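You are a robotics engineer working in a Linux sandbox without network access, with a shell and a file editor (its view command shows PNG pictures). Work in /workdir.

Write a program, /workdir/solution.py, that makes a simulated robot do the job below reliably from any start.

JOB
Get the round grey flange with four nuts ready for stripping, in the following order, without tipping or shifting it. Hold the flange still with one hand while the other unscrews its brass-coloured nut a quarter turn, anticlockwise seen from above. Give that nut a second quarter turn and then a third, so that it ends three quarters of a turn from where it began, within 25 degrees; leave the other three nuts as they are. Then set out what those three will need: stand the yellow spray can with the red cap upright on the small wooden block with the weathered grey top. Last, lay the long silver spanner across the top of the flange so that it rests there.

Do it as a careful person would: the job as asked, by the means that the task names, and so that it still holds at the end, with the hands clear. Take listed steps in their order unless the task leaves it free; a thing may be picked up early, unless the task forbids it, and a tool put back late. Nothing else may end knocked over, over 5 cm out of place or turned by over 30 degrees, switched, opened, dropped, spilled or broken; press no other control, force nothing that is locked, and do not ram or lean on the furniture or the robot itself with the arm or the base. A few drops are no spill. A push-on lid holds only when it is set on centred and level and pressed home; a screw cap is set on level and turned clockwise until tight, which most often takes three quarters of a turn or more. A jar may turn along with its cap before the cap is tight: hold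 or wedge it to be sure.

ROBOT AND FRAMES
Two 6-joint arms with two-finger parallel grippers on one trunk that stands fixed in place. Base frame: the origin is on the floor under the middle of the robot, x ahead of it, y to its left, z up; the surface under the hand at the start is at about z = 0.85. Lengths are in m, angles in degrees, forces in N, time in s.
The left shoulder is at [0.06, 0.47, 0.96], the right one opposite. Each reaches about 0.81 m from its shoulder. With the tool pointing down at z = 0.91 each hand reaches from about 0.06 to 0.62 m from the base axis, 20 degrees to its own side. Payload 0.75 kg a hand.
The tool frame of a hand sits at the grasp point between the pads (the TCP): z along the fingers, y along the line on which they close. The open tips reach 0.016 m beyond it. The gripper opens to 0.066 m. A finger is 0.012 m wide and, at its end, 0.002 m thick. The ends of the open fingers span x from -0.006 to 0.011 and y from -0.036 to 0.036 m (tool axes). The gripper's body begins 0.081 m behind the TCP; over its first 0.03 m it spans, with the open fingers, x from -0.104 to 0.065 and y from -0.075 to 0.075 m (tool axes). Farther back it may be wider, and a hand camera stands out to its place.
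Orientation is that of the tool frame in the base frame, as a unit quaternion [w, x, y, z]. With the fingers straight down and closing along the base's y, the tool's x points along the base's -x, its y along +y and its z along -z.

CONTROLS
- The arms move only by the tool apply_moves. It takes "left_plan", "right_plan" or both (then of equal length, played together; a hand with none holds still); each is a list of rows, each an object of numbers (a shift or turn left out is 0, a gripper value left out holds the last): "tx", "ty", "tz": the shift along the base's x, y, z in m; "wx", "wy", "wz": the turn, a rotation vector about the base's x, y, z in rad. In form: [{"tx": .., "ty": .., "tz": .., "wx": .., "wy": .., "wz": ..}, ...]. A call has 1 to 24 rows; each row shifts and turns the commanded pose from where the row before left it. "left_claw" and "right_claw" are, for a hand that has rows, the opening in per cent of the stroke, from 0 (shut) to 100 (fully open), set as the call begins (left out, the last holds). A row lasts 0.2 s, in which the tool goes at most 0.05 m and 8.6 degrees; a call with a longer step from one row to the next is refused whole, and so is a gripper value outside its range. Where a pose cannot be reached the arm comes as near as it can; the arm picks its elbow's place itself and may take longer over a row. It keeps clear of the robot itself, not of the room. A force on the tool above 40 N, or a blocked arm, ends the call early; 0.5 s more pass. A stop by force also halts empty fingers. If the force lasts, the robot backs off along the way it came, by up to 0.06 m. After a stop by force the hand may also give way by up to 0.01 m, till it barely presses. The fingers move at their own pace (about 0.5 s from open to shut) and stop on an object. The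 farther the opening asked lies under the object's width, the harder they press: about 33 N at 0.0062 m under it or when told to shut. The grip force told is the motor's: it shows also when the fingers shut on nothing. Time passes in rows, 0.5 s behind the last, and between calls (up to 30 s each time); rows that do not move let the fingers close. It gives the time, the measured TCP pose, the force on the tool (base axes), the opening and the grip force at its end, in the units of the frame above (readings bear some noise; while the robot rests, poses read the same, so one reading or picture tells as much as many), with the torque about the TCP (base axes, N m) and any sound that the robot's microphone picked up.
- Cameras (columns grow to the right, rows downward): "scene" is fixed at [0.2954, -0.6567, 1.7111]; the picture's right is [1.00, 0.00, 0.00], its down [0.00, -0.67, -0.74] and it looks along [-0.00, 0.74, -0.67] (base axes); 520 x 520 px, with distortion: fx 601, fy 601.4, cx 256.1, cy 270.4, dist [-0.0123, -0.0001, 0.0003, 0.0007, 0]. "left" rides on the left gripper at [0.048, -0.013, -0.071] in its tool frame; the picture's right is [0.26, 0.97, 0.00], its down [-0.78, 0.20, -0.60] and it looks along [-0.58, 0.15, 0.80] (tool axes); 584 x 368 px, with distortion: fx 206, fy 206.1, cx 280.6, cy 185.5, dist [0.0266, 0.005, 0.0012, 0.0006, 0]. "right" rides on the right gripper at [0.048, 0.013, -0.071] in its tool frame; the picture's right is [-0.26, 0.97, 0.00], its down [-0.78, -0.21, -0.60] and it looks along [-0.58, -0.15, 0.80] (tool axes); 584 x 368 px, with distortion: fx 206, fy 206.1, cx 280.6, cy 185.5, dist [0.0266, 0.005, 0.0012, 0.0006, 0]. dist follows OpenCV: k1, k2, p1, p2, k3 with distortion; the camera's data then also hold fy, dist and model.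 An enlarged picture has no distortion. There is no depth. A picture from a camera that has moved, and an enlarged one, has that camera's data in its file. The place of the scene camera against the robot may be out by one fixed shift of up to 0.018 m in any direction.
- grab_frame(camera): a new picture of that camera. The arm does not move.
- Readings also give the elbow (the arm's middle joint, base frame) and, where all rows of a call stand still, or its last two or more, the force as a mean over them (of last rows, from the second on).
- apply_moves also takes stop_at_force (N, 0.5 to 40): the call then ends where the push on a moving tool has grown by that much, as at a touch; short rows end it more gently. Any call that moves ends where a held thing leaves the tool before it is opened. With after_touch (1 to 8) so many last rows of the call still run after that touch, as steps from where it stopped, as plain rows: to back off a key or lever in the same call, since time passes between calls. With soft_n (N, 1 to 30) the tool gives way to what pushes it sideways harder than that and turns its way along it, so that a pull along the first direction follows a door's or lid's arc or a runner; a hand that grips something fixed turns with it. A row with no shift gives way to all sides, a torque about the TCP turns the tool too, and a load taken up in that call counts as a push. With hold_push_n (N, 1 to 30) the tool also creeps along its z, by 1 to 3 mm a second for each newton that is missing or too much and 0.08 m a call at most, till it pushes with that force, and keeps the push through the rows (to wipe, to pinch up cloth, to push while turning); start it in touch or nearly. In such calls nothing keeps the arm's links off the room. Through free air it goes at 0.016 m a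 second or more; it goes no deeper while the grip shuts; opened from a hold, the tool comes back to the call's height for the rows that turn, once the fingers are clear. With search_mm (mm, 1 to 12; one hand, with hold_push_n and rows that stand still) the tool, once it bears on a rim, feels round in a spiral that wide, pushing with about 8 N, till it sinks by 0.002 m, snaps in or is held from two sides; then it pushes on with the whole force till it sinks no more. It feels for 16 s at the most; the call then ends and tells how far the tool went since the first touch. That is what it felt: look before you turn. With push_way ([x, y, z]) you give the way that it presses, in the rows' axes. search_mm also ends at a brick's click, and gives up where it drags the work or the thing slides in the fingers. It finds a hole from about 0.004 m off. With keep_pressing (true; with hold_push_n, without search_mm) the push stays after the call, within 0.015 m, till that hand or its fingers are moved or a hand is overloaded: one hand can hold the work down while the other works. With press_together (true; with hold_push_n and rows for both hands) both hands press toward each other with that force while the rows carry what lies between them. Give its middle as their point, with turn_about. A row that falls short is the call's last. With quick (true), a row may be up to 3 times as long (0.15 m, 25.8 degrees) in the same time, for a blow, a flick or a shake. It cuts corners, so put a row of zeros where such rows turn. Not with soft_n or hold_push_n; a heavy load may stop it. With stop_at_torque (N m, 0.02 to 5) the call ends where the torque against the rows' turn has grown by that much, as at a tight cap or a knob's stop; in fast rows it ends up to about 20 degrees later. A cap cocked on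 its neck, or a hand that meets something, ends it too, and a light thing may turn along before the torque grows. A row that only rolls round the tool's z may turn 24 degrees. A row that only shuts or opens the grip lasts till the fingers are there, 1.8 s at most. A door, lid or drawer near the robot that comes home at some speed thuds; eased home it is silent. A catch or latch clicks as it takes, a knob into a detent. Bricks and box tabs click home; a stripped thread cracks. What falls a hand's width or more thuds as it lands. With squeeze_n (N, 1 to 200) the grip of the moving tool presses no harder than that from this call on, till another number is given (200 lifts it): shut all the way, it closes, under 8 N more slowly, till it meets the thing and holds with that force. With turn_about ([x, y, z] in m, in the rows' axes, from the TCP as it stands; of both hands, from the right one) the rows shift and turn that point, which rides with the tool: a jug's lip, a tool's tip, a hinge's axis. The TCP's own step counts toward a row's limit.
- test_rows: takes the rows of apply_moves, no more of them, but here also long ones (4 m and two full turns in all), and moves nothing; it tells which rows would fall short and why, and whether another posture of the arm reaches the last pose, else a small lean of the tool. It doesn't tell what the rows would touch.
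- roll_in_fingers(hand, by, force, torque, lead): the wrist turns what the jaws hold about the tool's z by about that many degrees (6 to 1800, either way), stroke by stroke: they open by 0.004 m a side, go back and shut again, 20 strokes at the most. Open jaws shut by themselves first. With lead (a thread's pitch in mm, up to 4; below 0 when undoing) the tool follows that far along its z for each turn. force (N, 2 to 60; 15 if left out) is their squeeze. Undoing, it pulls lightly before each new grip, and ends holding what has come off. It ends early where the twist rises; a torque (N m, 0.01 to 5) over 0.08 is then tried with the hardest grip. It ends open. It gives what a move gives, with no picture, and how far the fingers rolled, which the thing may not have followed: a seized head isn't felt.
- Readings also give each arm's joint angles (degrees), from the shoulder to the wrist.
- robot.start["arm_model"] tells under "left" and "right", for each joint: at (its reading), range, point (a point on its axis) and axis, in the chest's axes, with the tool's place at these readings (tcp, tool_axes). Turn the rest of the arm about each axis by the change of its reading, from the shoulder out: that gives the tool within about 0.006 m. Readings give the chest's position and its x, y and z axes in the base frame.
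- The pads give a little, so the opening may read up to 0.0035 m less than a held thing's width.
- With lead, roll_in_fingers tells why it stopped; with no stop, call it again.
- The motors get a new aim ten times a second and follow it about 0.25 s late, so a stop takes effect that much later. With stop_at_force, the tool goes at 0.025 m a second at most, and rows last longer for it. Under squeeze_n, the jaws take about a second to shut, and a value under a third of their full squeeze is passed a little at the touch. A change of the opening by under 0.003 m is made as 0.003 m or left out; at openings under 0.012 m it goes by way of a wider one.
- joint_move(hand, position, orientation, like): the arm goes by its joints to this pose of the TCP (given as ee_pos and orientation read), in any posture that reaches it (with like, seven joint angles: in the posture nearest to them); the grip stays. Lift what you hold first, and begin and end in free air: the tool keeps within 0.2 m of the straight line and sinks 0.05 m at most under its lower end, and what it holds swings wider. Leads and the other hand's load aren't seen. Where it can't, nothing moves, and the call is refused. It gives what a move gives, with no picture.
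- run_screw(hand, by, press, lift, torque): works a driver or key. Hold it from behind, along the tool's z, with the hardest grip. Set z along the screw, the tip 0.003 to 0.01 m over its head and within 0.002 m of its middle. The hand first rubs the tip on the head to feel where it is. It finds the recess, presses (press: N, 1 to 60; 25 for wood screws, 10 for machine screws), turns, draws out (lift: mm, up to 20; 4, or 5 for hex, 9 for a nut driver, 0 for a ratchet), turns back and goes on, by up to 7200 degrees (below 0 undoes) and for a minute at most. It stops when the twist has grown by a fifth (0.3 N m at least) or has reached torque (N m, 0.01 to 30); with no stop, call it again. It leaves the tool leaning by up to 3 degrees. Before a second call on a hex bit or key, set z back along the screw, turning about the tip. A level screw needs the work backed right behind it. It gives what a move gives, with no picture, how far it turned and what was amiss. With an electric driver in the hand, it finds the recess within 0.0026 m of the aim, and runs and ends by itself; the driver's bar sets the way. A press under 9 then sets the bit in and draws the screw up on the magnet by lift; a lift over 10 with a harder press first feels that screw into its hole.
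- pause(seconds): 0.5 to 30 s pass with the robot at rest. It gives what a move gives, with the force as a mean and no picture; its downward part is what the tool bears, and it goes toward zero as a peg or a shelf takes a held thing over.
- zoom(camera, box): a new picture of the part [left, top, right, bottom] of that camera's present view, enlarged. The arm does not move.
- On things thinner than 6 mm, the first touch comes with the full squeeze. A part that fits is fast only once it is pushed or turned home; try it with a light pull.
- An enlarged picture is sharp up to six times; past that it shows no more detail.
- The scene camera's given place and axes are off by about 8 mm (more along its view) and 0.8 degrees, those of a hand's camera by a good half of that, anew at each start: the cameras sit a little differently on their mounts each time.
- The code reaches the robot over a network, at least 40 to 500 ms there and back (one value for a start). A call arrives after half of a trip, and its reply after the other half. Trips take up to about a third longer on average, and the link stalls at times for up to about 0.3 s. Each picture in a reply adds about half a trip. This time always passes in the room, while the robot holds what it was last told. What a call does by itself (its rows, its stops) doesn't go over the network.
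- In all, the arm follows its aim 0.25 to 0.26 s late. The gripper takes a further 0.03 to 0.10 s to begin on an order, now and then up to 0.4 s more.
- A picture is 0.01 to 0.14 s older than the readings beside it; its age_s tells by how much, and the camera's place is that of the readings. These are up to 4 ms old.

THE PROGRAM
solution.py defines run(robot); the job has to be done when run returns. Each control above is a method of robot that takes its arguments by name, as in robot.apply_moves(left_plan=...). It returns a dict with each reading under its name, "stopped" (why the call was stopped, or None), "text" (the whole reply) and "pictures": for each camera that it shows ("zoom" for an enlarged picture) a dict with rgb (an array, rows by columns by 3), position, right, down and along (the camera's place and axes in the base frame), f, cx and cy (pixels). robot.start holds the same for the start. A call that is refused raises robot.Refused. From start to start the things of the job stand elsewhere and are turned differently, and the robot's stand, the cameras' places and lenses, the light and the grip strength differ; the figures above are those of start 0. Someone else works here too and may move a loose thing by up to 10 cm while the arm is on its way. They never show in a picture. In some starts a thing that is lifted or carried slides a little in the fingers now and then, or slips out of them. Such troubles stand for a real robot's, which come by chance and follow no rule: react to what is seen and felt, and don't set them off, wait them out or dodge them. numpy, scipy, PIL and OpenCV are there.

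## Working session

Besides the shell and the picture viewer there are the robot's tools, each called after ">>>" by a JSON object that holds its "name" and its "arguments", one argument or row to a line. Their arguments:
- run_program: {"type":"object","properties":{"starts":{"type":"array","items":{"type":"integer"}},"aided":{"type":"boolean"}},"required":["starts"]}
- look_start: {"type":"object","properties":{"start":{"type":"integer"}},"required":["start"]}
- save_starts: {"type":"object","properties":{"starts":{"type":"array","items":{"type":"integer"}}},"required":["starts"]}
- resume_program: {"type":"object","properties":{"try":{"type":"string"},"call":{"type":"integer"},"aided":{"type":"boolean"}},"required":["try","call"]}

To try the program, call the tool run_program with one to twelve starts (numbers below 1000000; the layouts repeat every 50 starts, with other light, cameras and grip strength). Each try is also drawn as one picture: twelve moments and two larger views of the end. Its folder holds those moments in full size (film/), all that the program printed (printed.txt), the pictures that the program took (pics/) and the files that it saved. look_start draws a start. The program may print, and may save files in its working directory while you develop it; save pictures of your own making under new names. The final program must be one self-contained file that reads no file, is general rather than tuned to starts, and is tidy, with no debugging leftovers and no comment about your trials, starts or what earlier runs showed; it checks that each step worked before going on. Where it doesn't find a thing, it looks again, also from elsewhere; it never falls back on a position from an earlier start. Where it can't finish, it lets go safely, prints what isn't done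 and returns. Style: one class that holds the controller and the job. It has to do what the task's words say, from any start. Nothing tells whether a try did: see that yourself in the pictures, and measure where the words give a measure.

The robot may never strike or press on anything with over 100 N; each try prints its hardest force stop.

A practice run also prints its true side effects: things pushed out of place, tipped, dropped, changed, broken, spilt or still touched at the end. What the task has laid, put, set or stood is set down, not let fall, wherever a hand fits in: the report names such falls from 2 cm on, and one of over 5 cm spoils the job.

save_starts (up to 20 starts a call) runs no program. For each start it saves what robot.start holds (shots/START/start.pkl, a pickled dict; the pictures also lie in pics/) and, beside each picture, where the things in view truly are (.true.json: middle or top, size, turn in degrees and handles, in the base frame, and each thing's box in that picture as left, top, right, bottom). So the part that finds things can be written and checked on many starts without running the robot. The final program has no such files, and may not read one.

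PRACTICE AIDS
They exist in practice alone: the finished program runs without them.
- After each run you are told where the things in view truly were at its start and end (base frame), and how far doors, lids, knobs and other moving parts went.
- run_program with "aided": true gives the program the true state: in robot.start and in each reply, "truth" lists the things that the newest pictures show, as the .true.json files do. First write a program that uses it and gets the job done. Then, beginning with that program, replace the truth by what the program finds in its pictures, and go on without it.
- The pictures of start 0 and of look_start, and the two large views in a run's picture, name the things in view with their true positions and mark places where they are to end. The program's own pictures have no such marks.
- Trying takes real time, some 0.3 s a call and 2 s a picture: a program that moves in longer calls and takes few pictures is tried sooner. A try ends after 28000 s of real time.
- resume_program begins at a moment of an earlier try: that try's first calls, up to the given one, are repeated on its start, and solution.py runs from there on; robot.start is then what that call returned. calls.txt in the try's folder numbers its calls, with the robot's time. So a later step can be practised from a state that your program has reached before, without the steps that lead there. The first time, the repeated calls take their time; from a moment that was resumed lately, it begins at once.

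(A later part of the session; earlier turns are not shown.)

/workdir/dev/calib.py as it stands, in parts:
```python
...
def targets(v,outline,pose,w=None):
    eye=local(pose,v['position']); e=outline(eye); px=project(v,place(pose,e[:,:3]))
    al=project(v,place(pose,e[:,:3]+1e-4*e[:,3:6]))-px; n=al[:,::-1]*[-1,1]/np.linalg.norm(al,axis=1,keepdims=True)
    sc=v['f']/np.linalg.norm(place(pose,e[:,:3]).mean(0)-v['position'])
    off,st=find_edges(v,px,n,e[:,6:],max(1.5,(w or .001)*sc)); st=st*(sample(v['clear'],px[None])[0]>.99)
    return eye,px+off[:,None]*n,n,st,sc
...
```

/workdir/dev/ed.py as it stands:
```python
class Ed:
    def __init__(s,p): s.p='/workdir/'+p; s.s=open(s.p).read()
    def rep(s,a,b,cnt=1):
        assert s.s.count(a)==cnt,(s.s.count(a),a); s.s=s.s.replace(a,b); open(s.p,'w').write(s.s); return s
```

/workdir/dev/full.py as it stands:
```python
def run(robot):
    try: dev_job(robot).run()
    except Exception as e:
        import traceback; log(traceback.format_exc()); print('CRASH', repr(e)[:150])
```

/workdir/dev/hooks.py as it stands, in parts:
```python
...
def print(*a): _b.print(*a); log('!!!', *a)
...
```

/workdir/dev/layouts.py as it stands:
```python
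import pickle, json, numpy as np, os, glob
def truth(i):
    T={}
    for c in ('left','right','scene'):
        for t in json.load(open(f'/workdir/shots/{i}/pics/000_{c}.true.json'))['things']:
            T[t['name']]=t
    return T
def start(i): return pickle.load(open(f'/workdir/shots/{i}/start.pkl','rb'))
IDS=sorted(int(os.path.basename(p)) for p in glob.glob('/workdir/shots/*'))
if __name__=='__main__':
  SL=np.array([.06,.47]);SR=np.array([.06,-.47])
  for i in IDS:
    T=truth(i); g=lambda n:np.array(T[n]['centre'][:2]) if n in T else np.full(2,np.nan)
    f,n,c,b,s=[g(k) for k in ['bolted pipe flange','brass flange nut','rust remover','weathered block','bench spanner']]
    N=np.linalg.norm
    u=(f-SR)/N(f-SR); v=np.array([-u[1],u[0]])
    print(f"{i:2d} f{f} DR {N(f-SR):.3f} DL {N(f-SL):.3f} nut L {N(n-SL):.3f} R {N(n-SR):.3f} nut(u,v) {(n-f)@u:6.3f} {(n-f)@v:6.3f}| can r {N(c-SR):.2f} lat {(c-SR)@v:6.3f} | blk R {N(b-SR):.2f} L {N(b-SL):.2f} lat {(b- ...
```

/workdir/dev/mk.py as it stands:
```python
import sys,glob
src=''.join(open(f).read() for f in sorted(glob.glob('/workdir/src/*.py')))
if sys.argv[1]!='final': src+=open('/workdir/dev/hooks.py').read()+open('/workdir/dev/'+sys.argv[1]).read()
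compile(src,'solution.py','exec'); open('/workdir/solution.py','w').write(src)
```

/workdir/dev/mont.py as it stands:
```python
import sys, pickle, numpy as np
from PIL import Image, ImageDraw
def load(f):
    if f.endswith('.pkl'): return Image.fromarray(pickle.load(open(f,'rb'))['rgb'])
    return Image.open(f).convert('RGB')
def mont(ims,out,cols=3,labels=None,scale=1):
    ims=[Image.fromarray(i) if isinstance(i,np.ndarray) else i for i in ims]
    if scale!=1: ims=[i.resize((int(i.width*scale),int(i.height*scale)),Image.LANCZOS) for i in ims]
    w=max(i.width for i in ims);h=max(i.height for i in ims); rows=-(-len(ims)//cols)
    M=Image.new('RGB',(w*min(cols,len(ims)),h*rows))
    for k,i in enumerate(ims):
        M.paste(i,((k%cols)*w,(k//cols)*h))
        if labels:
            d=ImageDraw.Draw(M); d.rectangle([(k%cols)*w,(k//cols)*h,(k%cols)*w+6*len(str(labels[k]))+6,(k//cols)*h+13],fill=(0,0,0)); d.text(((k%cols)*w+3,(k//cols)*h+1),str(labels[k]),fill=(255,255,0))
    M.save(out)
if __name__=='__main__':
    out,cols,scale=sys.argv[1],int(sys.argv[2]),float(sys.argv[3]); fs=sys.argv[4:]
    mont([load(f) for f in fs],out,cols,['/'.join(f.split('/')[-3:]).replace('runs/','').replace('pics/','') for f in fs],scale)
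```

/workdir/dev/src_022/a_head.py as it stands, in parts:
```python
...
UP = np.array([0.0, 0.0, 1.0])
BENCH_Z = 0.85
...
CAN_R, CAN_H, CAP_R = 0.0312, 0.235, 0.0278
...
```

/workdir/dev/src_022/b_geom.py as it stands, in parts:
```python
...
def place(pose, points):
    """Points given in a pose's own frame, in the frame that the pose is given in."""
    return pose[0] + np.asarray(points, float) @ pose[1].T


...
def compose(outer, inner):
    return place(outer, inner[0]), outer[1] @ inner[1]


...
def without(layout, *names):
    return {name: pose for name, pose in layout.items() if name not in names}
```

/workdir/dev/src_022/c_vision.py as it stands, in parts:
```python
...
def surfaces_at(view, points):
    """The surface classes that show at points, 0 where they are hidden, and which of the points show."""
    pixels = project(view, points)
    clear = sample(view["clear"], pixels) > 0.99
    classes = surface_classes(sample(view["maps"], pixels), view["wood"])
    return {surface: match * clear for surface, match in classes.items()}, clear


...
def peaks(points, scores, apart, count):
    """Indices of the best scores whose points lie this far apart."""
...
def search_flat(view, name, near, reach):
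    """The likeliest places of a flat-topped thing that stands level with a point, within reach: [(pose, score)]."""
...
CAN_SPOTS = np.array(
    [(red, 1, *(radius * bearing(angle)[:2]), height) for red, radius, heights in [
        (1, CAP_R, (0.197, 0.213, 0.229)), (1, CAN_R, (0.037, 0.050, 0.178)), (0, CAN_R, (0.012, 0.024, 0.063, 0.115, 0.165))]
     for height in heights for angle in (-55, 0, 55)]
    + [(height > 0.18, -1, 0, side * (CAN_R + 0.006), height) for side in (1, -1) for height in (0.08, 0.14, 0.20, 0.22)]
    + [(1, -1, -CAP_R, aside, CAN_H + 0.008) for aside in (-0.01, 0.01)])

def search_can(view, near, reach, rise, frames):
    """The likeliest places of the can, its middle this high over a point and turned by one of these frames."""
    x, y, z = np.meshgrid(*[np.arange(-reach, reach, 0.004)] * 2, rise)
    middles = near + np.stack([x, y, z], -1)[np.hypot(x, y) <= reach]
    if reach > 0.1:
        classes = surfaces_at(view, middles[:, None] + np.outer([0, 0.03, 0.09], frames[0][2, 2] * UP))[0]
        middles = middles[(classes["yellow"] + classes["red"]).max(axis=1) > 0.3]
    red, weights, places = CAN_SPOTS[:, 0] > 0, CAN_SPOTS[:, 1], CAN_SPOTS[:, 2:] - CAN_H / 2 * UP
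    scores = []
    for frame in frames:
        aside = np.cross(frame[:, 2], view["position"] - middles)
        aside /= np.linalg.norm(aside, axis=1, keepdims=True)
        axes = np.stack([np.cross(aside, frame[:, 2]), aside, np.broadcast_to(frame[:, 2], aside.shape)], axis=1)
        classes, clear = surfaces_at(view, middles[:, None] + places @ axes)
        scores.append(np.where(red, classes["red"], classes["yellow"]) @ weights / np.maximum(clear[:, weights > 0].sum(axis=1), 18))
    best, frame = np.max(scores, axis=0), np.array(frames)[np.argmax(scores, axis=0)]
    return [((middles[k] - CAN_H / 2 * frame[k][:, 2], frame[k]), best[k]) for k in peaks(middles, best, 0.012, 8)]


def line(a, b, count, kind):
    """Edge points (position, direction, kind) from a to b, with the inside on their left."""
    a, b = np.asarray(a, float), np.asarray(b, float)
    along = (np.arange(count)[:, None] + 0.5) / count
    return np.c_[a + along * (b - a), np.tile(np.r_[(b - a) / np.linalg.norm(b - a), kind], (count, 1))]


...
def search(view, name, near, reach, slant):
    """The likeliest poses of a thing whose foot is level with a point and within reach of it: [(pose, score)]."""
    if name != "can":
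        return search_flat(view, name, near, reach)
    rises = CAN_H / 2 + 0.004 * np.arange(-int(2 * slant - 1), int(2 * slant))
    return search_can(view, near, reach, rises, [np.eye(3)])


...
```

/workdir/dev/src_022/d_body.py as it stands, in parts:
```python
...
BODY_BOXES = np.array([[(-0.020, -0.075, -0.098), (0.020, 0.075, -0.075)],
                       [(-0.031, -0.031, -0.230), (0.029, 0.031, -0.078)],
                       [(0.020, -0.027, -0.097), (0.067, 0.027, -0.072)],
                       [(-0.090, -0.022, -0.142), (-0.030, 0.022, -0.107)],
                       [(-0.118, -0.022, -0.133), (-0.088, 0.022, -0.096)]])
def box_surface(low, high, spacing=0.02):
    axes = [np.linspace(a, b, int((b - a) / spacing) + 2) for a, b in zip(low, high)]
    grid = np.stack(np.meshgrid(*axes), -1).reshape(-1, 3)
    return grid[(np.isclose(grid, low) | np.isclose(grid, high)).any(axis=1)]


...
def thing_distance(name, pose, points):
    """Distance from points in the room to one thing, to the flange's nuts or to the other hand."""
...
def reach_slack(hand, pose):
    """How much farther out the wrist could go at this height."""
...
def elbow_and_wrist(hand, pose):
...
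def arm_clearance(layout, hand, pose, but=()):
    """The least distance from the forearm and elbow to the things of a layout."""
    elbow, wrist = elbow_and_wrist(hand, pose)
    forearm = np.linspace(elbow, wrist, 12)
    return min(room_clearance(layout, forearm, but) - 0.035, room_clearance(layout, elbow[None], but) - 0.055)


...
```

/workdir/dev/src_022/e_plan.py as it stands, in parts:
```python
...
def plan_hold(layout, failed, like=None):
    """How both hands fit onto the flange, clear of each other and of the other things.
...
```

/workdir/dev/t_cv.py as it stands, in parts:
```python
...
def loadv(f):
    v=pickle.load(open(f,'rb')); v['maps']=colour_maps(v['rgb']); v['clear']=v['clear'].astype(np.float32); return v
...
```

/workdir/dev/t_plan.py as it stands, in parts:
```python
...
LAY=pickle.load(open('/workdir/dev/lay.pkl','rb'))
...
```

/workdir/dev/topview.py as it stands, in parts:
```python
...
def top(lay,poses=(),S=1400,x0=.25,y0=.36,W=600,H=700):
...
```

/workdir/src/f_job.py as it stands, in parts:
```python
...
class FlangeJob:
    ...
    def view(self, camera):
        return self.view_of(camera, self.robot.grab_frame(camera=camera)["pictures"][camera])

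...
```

```bash
cd /workdir && cat dev/topview.py dev/t_plan2.py dev/lib.py | head -90; grep -n "plan_hold\|hold miss\|!!!" runs/022_start23/log.txt | cut -c1-220
```

```text
from lib import *
LAY=pickle.load(open('/workdir/dev/lay.pkl','rb'))
def top(lay,poses=(),S=1400,x0=.25,y0=.36,W=600,H=700):
    im=np.full((H,W,3),235,np.uint8)
    px=lambda p:np.c_[(np.atleast_2d(p)[:,0]-x0)*S,(y0-np.atleast_2d(p)[:,1])*S].astype(np.int32)
    def rect(pose,l,w,c): cv2.fillConvexPoly(im,px(place(pose,[(l/2,w/2,0),(-l/2,w/2,0),(-l/2,-w/2,0),(l/2,-w/2,0)])),c)
    rect(lay['beam'],*BEAM[:2],(230,200,150)); rect(lay['beam'],BEAM[0]-.04,.015,(200,170,120)); rect(lay['block'],*BLOCK[:2],(150,140,130)); rect(lay['spanner'],SPANNER_L,.015,(120,120,160))
    f=lay['flange']; c=lambda p,r,col:cv2.circle(im,tuple(map(int,px(p)[0])),int(r*S),col,-1)
    c(f[0],FLANGE_R,(130,140,150)); c(f[0],BORE_R,(235,235,235))
    for a in (0,90,180,270): c(place(f,BOLT_R*bearing(a)),.011,(220,170,0) if a==0 else (60,60,60))
    if 'can' in lay: c(lay['can'][0],CAN_R,(220,30,30))
    for P,gap,col in poses:
        for side in (1,-1): cv2.polylines(im,[cv2.convexHull(px(place(P,finger_corners(side,gap))))],True,col,1)
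        for lo,hi in BODY_BOXES: cv2.polylines(im,[cv2.convexHull(px(place(P,list(product(*zip(lo,hi))))))],True,col,1)
    return im
if __name__=='__main__':
    ims=[]
    for i in map(int,sys.argv[1:]):
        lay=LAY[i]; h=plan_hold(without(lay,'can'),[])
        ims.append(top(lay,[(compose(lay['flange'],h.pose),h.gap,(0,0,255)),(nut_pose(lay['flange'],h.yaw+30,h.lean),NUT_GAP,(0,140,0))]))
    mont(ims,'dev/m.png',3,sys.argv[1:],.8)
from t_plan import *
def one(i):
    lay=LAY[i]; t0=time.time(); res=plan_hold(without(lay,'can'),[]); dt=time.time()-t0
    return f'{i:2d} d{level_distance(lay["flange"][0],SHOULDER["right"])*1000:.0f} '+report(lay,res)+f' {dt:.0f}s'
if __name__=='__main__':
    from multiprocessing import Pool
    ids=[int(a) for a in sys.argv[1:]] or sorted(IDS,key=lambda i:-level_distance(LAY[i]["flange"][0],SHOULDER["right"]))
    for s in Pool(2).imap(one,ids): print(s,flush=True)
import sys,types,glob,pickle,json,os
sys.path.insert(0,'/workdir/dev')
from mont import mont
def build(parts=None):
    fs=sorted(glob.glob('/workdir/src/*.py'))
    return ''.join(open(f).read() for f in fs if parts is None or os.path.basename(f)[0] in parts)
S=types.ModuleType('S'); exec(compile(build(),'solution','exec'),S.__dict__)
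globals().update({k:v for k,v in S.__dict__.items() if not k.startswith('__')})
np.set_printoptions(precision=4,suppress=True,linewidth=200)
def qR(q): return Rotation.from_quat([q[1],q[2],q[3],q[0]]).as_matrix()
def draw(view,outline,pose,im=None,col=(255,0,255),k=1):
    if im is None:
        im=view['rgb'].copy()
        if k!=1: im=cv2.resize(im,None,fx=k,fy=k,interpolation=cv2.INTER_CUBIC)
    e=outline(local(pose,view['position']))
    for u in (project(view,place(pose,e[:,:3]))+.5)*k-.5:
        if abs(u).max()<5000: cv2.circle(im,(int(round(u[0]*16)),int(round(u[1]*16))),14,col,-1,cv2.LINE_AA,4)
    return im
TN=dict(flange='bolted pipe flange',can='rust remover',block='weathered block',spanner='bench spanner',beam='pine trial beam')
49:  > plan_hold () -> (4.673, ([-5.4 78.2 71.2] yaw 19.8 tilt 104.1), 0.062, [-1.6415  0.1361], 44.64, [-3.8655  0.071   3.6903 14.0833 68.4365 69.2427 -1.6415  0.1361])
54:  > plan_hold () -> (5.317, ([-9.2 76.8 70.5] yaw 13.6 tilt 104.0), 0.062, [-3.2405 -0.231 ], -77.53, [  3.1319   0.071   -4.4365  14.0038  61.8367 -52.9194  -3.2405  -0.231 ])
99:  > plan_hold () -> (5.169, ([-2.9 82.5 71.2] yaw 20.9 tilt 103.8), 0.062, [-1.6035  0.1068], 44.72, [-5.4576  0.0748  6.0234 13.7667 68.8561 69.2893 -1.6035  0.1068])
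112:  = hold miss [1.6 -5.7 9.7] tip r [74.4 9.5] slack [6.7]
113:!!! Trouble: the right hand missed the flange's top.
163:  > plan_hold () -> (4.51, ([-13.9 76.2 70.2] yaw -163.1 tilt 105.3), 0.062, [-0.2985  0.0057], -63.51, [   4.5349    0.071     3.3271   15.2717 -101.0111  -38.9371   -0.2985    0.0057])
179:  > plan_hold () -> (4.652, ([-14.3 79.3 70.2] yaw -163.0 tilt 106.3), 0.062, [-0.3293 -0.0492], -63.64, [   5.0705    0.0749    3.7059   16.3442 -101.6724  -38.9714   -0.3293   -0.0492])
191:  = hold miss [-1.6 -2.0 19.4] tip r [74.3 18.9] slack [3.8]
192:!!! Trouble: the right hand missed the flange's top.
244:  > plan_hold () -> (4.993, ([-15.3 75.3 71.3] yaw 11.2 tilt 104.0), 0.062, [-2.0278 -0.5923], -71.15, [  4.2598   0.0706  -4.3414  14.0017  70.5418 -46.5662  -2.0278  -0.5923])
261:  > plan_hold () -> (7.827, ([-17.8 83.6 71.2] yaw 12.5 tilt 103.0), 0.062, [-2.0002 -0.6125], -70.48, [  6.218    0.0785  -1.5141  12.9582  69.4505 -46.5485  -2.0002  -0.6125])
277:  = hold miss [-3.1 -4.7 5.5] tip r [76.0 6.1] slack [23.5]
278:!!! Trouble: the right hand missed the flange's top.
328:  > plan_hold () -> (3.907, ([-2.9 78.0 69.1] yaw -168.2 tilt 104.7), 0.062, [-3.307   0.8012], -55.36, [   0.3199    0.071    -3.2365   14.6856 -109.989   -30.5738   -3.307     0.8012])
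340:  > plan_hold () -> (3.349, ([-0.8 80.6 69.2] yaw -169.4 tilt 105.4), 0.062, [-3.315   0.7539], -55.5, [  -1.3107    0.0739   -4.1651   15.35   -109.5905  -30.57     -3.315     0.7539])
354:  = hold miss [-7.8 -6.3 -11.3] tip r [81.0 -12.6] slack [6.6]
355:!!! Trouble: the right hand missed the flange's top.
406:  > plan_hold () -> (4.238, ([4.2 78.5 70.9] yaw 12.7 tilt 104.0), 0.062, [-4.8354  1.3048], -141.4, [  -9.3785    0.071    -4.2958   14.0007   65.2731 -116.8247   -4.8354    1.3048])
418:  > plan_hold () -> (3.84, ([1.3 82.1 70.2] yaw 11.2 tilt 103.3), 0.062, [-4.7688  1.3469], -141.5, [  -3.5383    0.0745   -5.7035   13.3373   60.2759 -116.8127   -4.7688    1.3469])
434:  = hold miss [-9.9 -7.2 -7.5] tip r [80.4 -7.0] slack [6.5]
435:!!! Trouble: the right hand missed the flange's top.
487:  > plan_hold () -> (4.807, ([-5.4 77.4 69.3] yaw -166.4 tilt 105.3), 0.062, [-2.8413  0.7303], -51.77, [   1.7692    0.071    -1.2567   15.3137 -108.6846  -26.9714   -2.8413    0.7303])
498:  > plan_hold () -> (4.217, ([2.7 81.6 69.1] yaw -169.6 tilt 104.5), 0.062, [-2.8973  0.7222], -51.84, [  -4.1708    0.074    -4.2457   14.5439 -109.6175  -26.9781   -2.8973    0.7222])
511:  = hold miss [-8.2 1.0 2.2] tip r [73.3 3.0] slack [4.6]
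859:!!! Trouble: the spanner is not where it was.
876:!!! Trouble: the spanner is not where it was.
893:!!! Trouble: the spanner is not where it was.
920:!!! Done: the nut is turned by 272 degrees, the can and the spanner are set out.
```

```bash
cd /workdir/dev && cat t_plan.py && OMP_NUM_THREADS=1 python3 - <<'E'
from topview import *
lay=LAY[23]
h=plan_hold(without(lay,'can'),[])
print(h.cost,h.choice,h.gap)
P=compose(lay['flange'],h.pose)
print(P[0], reach_slack('right',P), elbow_and_wrist('right',P))
for n in ('beam','block','flange'):
    print(n,[round(thing_distance(n,lay[n],place(P,box_surface(*b,.005))).min()*1000) for b in BODY_BOXES], arm_clearance({n:lay[n]},'right',P))
print([round((place(P,box_surface(*b,.005))[:,2].min()-BENCH_Z)*1000) for b in BODY_BOXES])
im=top(lay,[(P,h.gap,(0,0,255))])
mont([im],'/workdir/dev/m.png',1,['23'],1)
E
```

```text
from lib import *
from layouts import IDS
import time
LAY=pickle.load(open('/workdir/dev/lay.pkl','rb'))
def report(lay,res):
    cost,rel,gap,lean,yaw,_=res; f=lay['flange']; P=compose(f,rel); z=P[1][:,2]
    tips=place(P,np.vstack([finger_corners(s,gap)[:4] for s in (1,-1)])); tip=tips[tips[:,2].argmin()]; lt=local(f,tip)
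    pts=place(P,np.vstack([finger_points(gap),BODY_POINTS]))
    cl={n:thing_distance(n,lay[n],pts).min() for n in ('beam','block')}
    hh=min(hand_distance(local(nut_pose(f,y,lean),pts),NUT_GAP).min() for y in yaw+np.linspace(0,STROKE_ROOM,12))
    pitch=np.degrees(np.arcsin(-z[2])); roll=np.degrees(rotvec(tool_axes(heading(z),pitch).T@P[1]))[2]
    return (f"cost {cost:5.2f} gap {gap*1000:2.0f} r {np.hypot(*lt[:2]):.3f} slant {heading(z)-heading(tip-SHOULDER['right']):3.0f} pitch {pitch:2.0f} roll {roll:3.0f} slack {reach_slack('right',P)*1000:3.0f} bend {wrist_angles('right',shifted(P,-.025*UP))[0]:2.0f} q7 {wrist_angles('right',shifted(P,-.025*UP))[1]:4.0f} bench {(place(P,BODY_POINTS)[:,2].min()-.85)*1000:2.0f} "
      f"beam {cl['beam']*1000:3.0f} blk {cl['block']*1000:3.0f} can {hand_clearance({'can':lay['can']},'right',P,gap)*1000:3.0f} nuts {thing_distance('nuts',f,pts).min()*1000:2.0f} hands {hh*1000:3.0f} | yaw {yaw:4.0f} lean {np.hypot(*lean):2.0f} slack {reach_slack('left',nut_pose(f,yaw,lean))*1000:2.0f}")
3.190789082239965 [ 6.0169  0.0654 -5.0622 14.2795 70.132  79.3608 -2.1291  1.3046] 0.062
[0.5187 0.1705 0.9214] 0.005061097798132019 (array([ 0.2276, -0.2217,  1.0218]), array([0.393 , 0.0233, 0.9706]))
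beam [3, 9, 57, 11, 3] 0.07885368958917607
block [3, 19, 9, 59, 111] 0.045881099291156566
flange [80, 83, 77, 120, 134] 0.17332043515365858
[15, 53, 42, 88, 104]
```

View /workdir/dev/m.png

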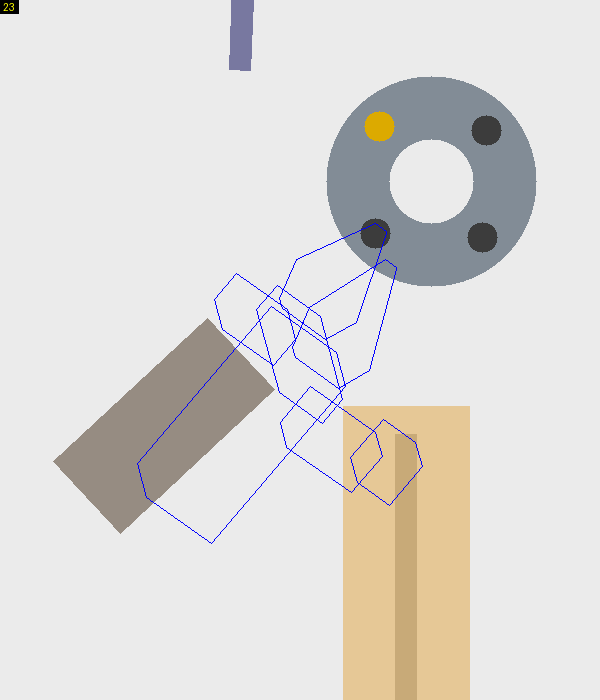

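```bash
cd /workdir && python3 - <<'E'
import sys; sys.path.insert(0,'dev')
from ed import Ed
e=Ed('src/c_vision.py')
s=e.s
a=s.index('def search_can('); b=s.index('def line(')
new='''def search_can(view, near, reach, slant):
    """The likeliest places of the upright can, about level with a point and within reach: [(pose, score)]."""
    x, y, z = np.meshgrid(*[np.arange(-reach, reach, 0.004)] * 2, 0.004 * np.arange(-int(2 * slant - 1), int(2 * slant)))
    feet = near + np.stack([x, y, z], -1)[np.hypot(x, y) <= reach]
    if reach > 0.1:
        classes = surfaces_at(view, feet[:, None] + np.outer(CAN_H / 2 + np.array([0, 0.03, 0.09]), UP))[0]
        feet = feet[(classes["yellow"] + classes["red"]).max(axis=1) > 0.3]
    red, weights, places = CAN_SPOTS[:, 0] > 0, CAN_SPOTS[:, 1], CAN_SPOTS[:, 2:]
    aside = np.cross(UP, view["position"] - feet)
    aside /= np.linalg.norm(aside, axis=1, keepdims=True)
    axes = np.stack([np.cross(aside, UP), aside, np.broadcast_to(UP, aside.shape)], axis=1)
    classes, clear = surfaces_at(view, feet[:, None] + places @ axes)
    scores = np.where(red, classes["red"], classes["yellow"]) @ weights / np.maximum(clear[:, weights > 0].sum(axis=1), 18)
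    return [((feet[k], np.eye(3)), scores[k]) for k in peaks(feet, scores, 0.012, 8)]


'''
e.rep(s[a:b],new)
e.rep('''    if name != "can":
        return search_flat(view, name, near, reach)
    rises = CAN_H / 2 + 0.004 * np.arange(-int(2 * slant - 1), int(2 * slant))
    return search_can(view, near, reach, rises, [np.eye(3)])
''','''    return search_can(view, near, reach, slant) if name == "can" else search_flat(view, name, near, reach)
''')
E
cat > dev/unused.py <<'E'
import re,ast,glob
src=''.join(open(f).read() for f in sorted(glob.glob('/workdir/src/*.py')))
t=ast.parse(src); names=set()
for n in ast.walk(t):
    if isinstance(n,(ast.FunctionDef,ast.ClassDef)): names.add(n.name)
    if isinstance(n,ast.Attribute) and isinstance(n.ctx,ast.Store): names.add(n.attr)
for n in t.body:
    if isinstance(n,ast.Assign):
        for x in ast.walk(n.targets[0]):
            if isinstance(x,ast.Name): names.add(x.id)
    if isinstance(n,(ast.Import,ast.ImportFrom)):
        for a in n.names: names.add(a.asname or a.name)
print([n for n in names if len(re.findall(r'\b'+n+r'\b',src))<2])
for n in ast.walk(t):
    if isinstance(n,ast.FunctionDef):
        used={x.id for x in ast.walk(n) if isinstance(x,ast.Name) and isinstance(x.ctx,ast.Load)}
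        st={x.id for x in ast.walk(n) if isinstance(x,ast.Name) and isinstance(x.ctx,ast.Store)}|{a.arg for a in n.args.args}
        if st-used-{'_','self'}: print(n.name, st-used-{'_','self'})
print('long lines',sum(len(l)>120 for l in src.split('\n')),max(map(len,src.split('\n'))))
E
python3 dev/unused.py
cd dev && OMP_NUM_THREADS=1 python3 - <<'E'
import sys,glob,types
from lib import *
from t_cv import loadv
old=types.ModuleType('o'); exec(''.join(open(f).read() for f in sorted(glob.glob('/workdir/dev/src_022/*.py'))),old.__dict__)
for f in sorted(glob.glob('/workdir/runs/022_start3[12]/v*_scene.pkl'))[::4]:
    v=loadv(f)
    if 'can' not in v['layout']: continue
    k=v['layout']['can'][0]
    a=search(v,'can',k,.14,.8); b=old.search(v,'can',k,.14,.8)
    print(f[-24:],len(a),len(b),max([abs(x[0][0]-y[0][0]).max()+abs(x[1]-y[1]) for x,y in zip(a,b)]+[0]))
E
```

```text
['__init__']
spanner_outline {'eye'}
cost {'angle'}
long lines 21 135
2_start31/v015_scene.pkl 8 8 1.1102230246251565e-16
2_start31/v158_scene.pkl 8 8 0.0
2_start31/v166_scene.pkl 0 0 0
2_start32/v152_scene.pkl 8 8 1.1102230246251565e-16
2_start32/v176_scene.pkl 8 8 1.1102230246251565e-16
2_start32/v201_scene.pkl 8 8 1.1102230246251565e-16
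```

```bash
cd /workdir && python3 dev/mk.py full.py
```

```text
(no output)
```

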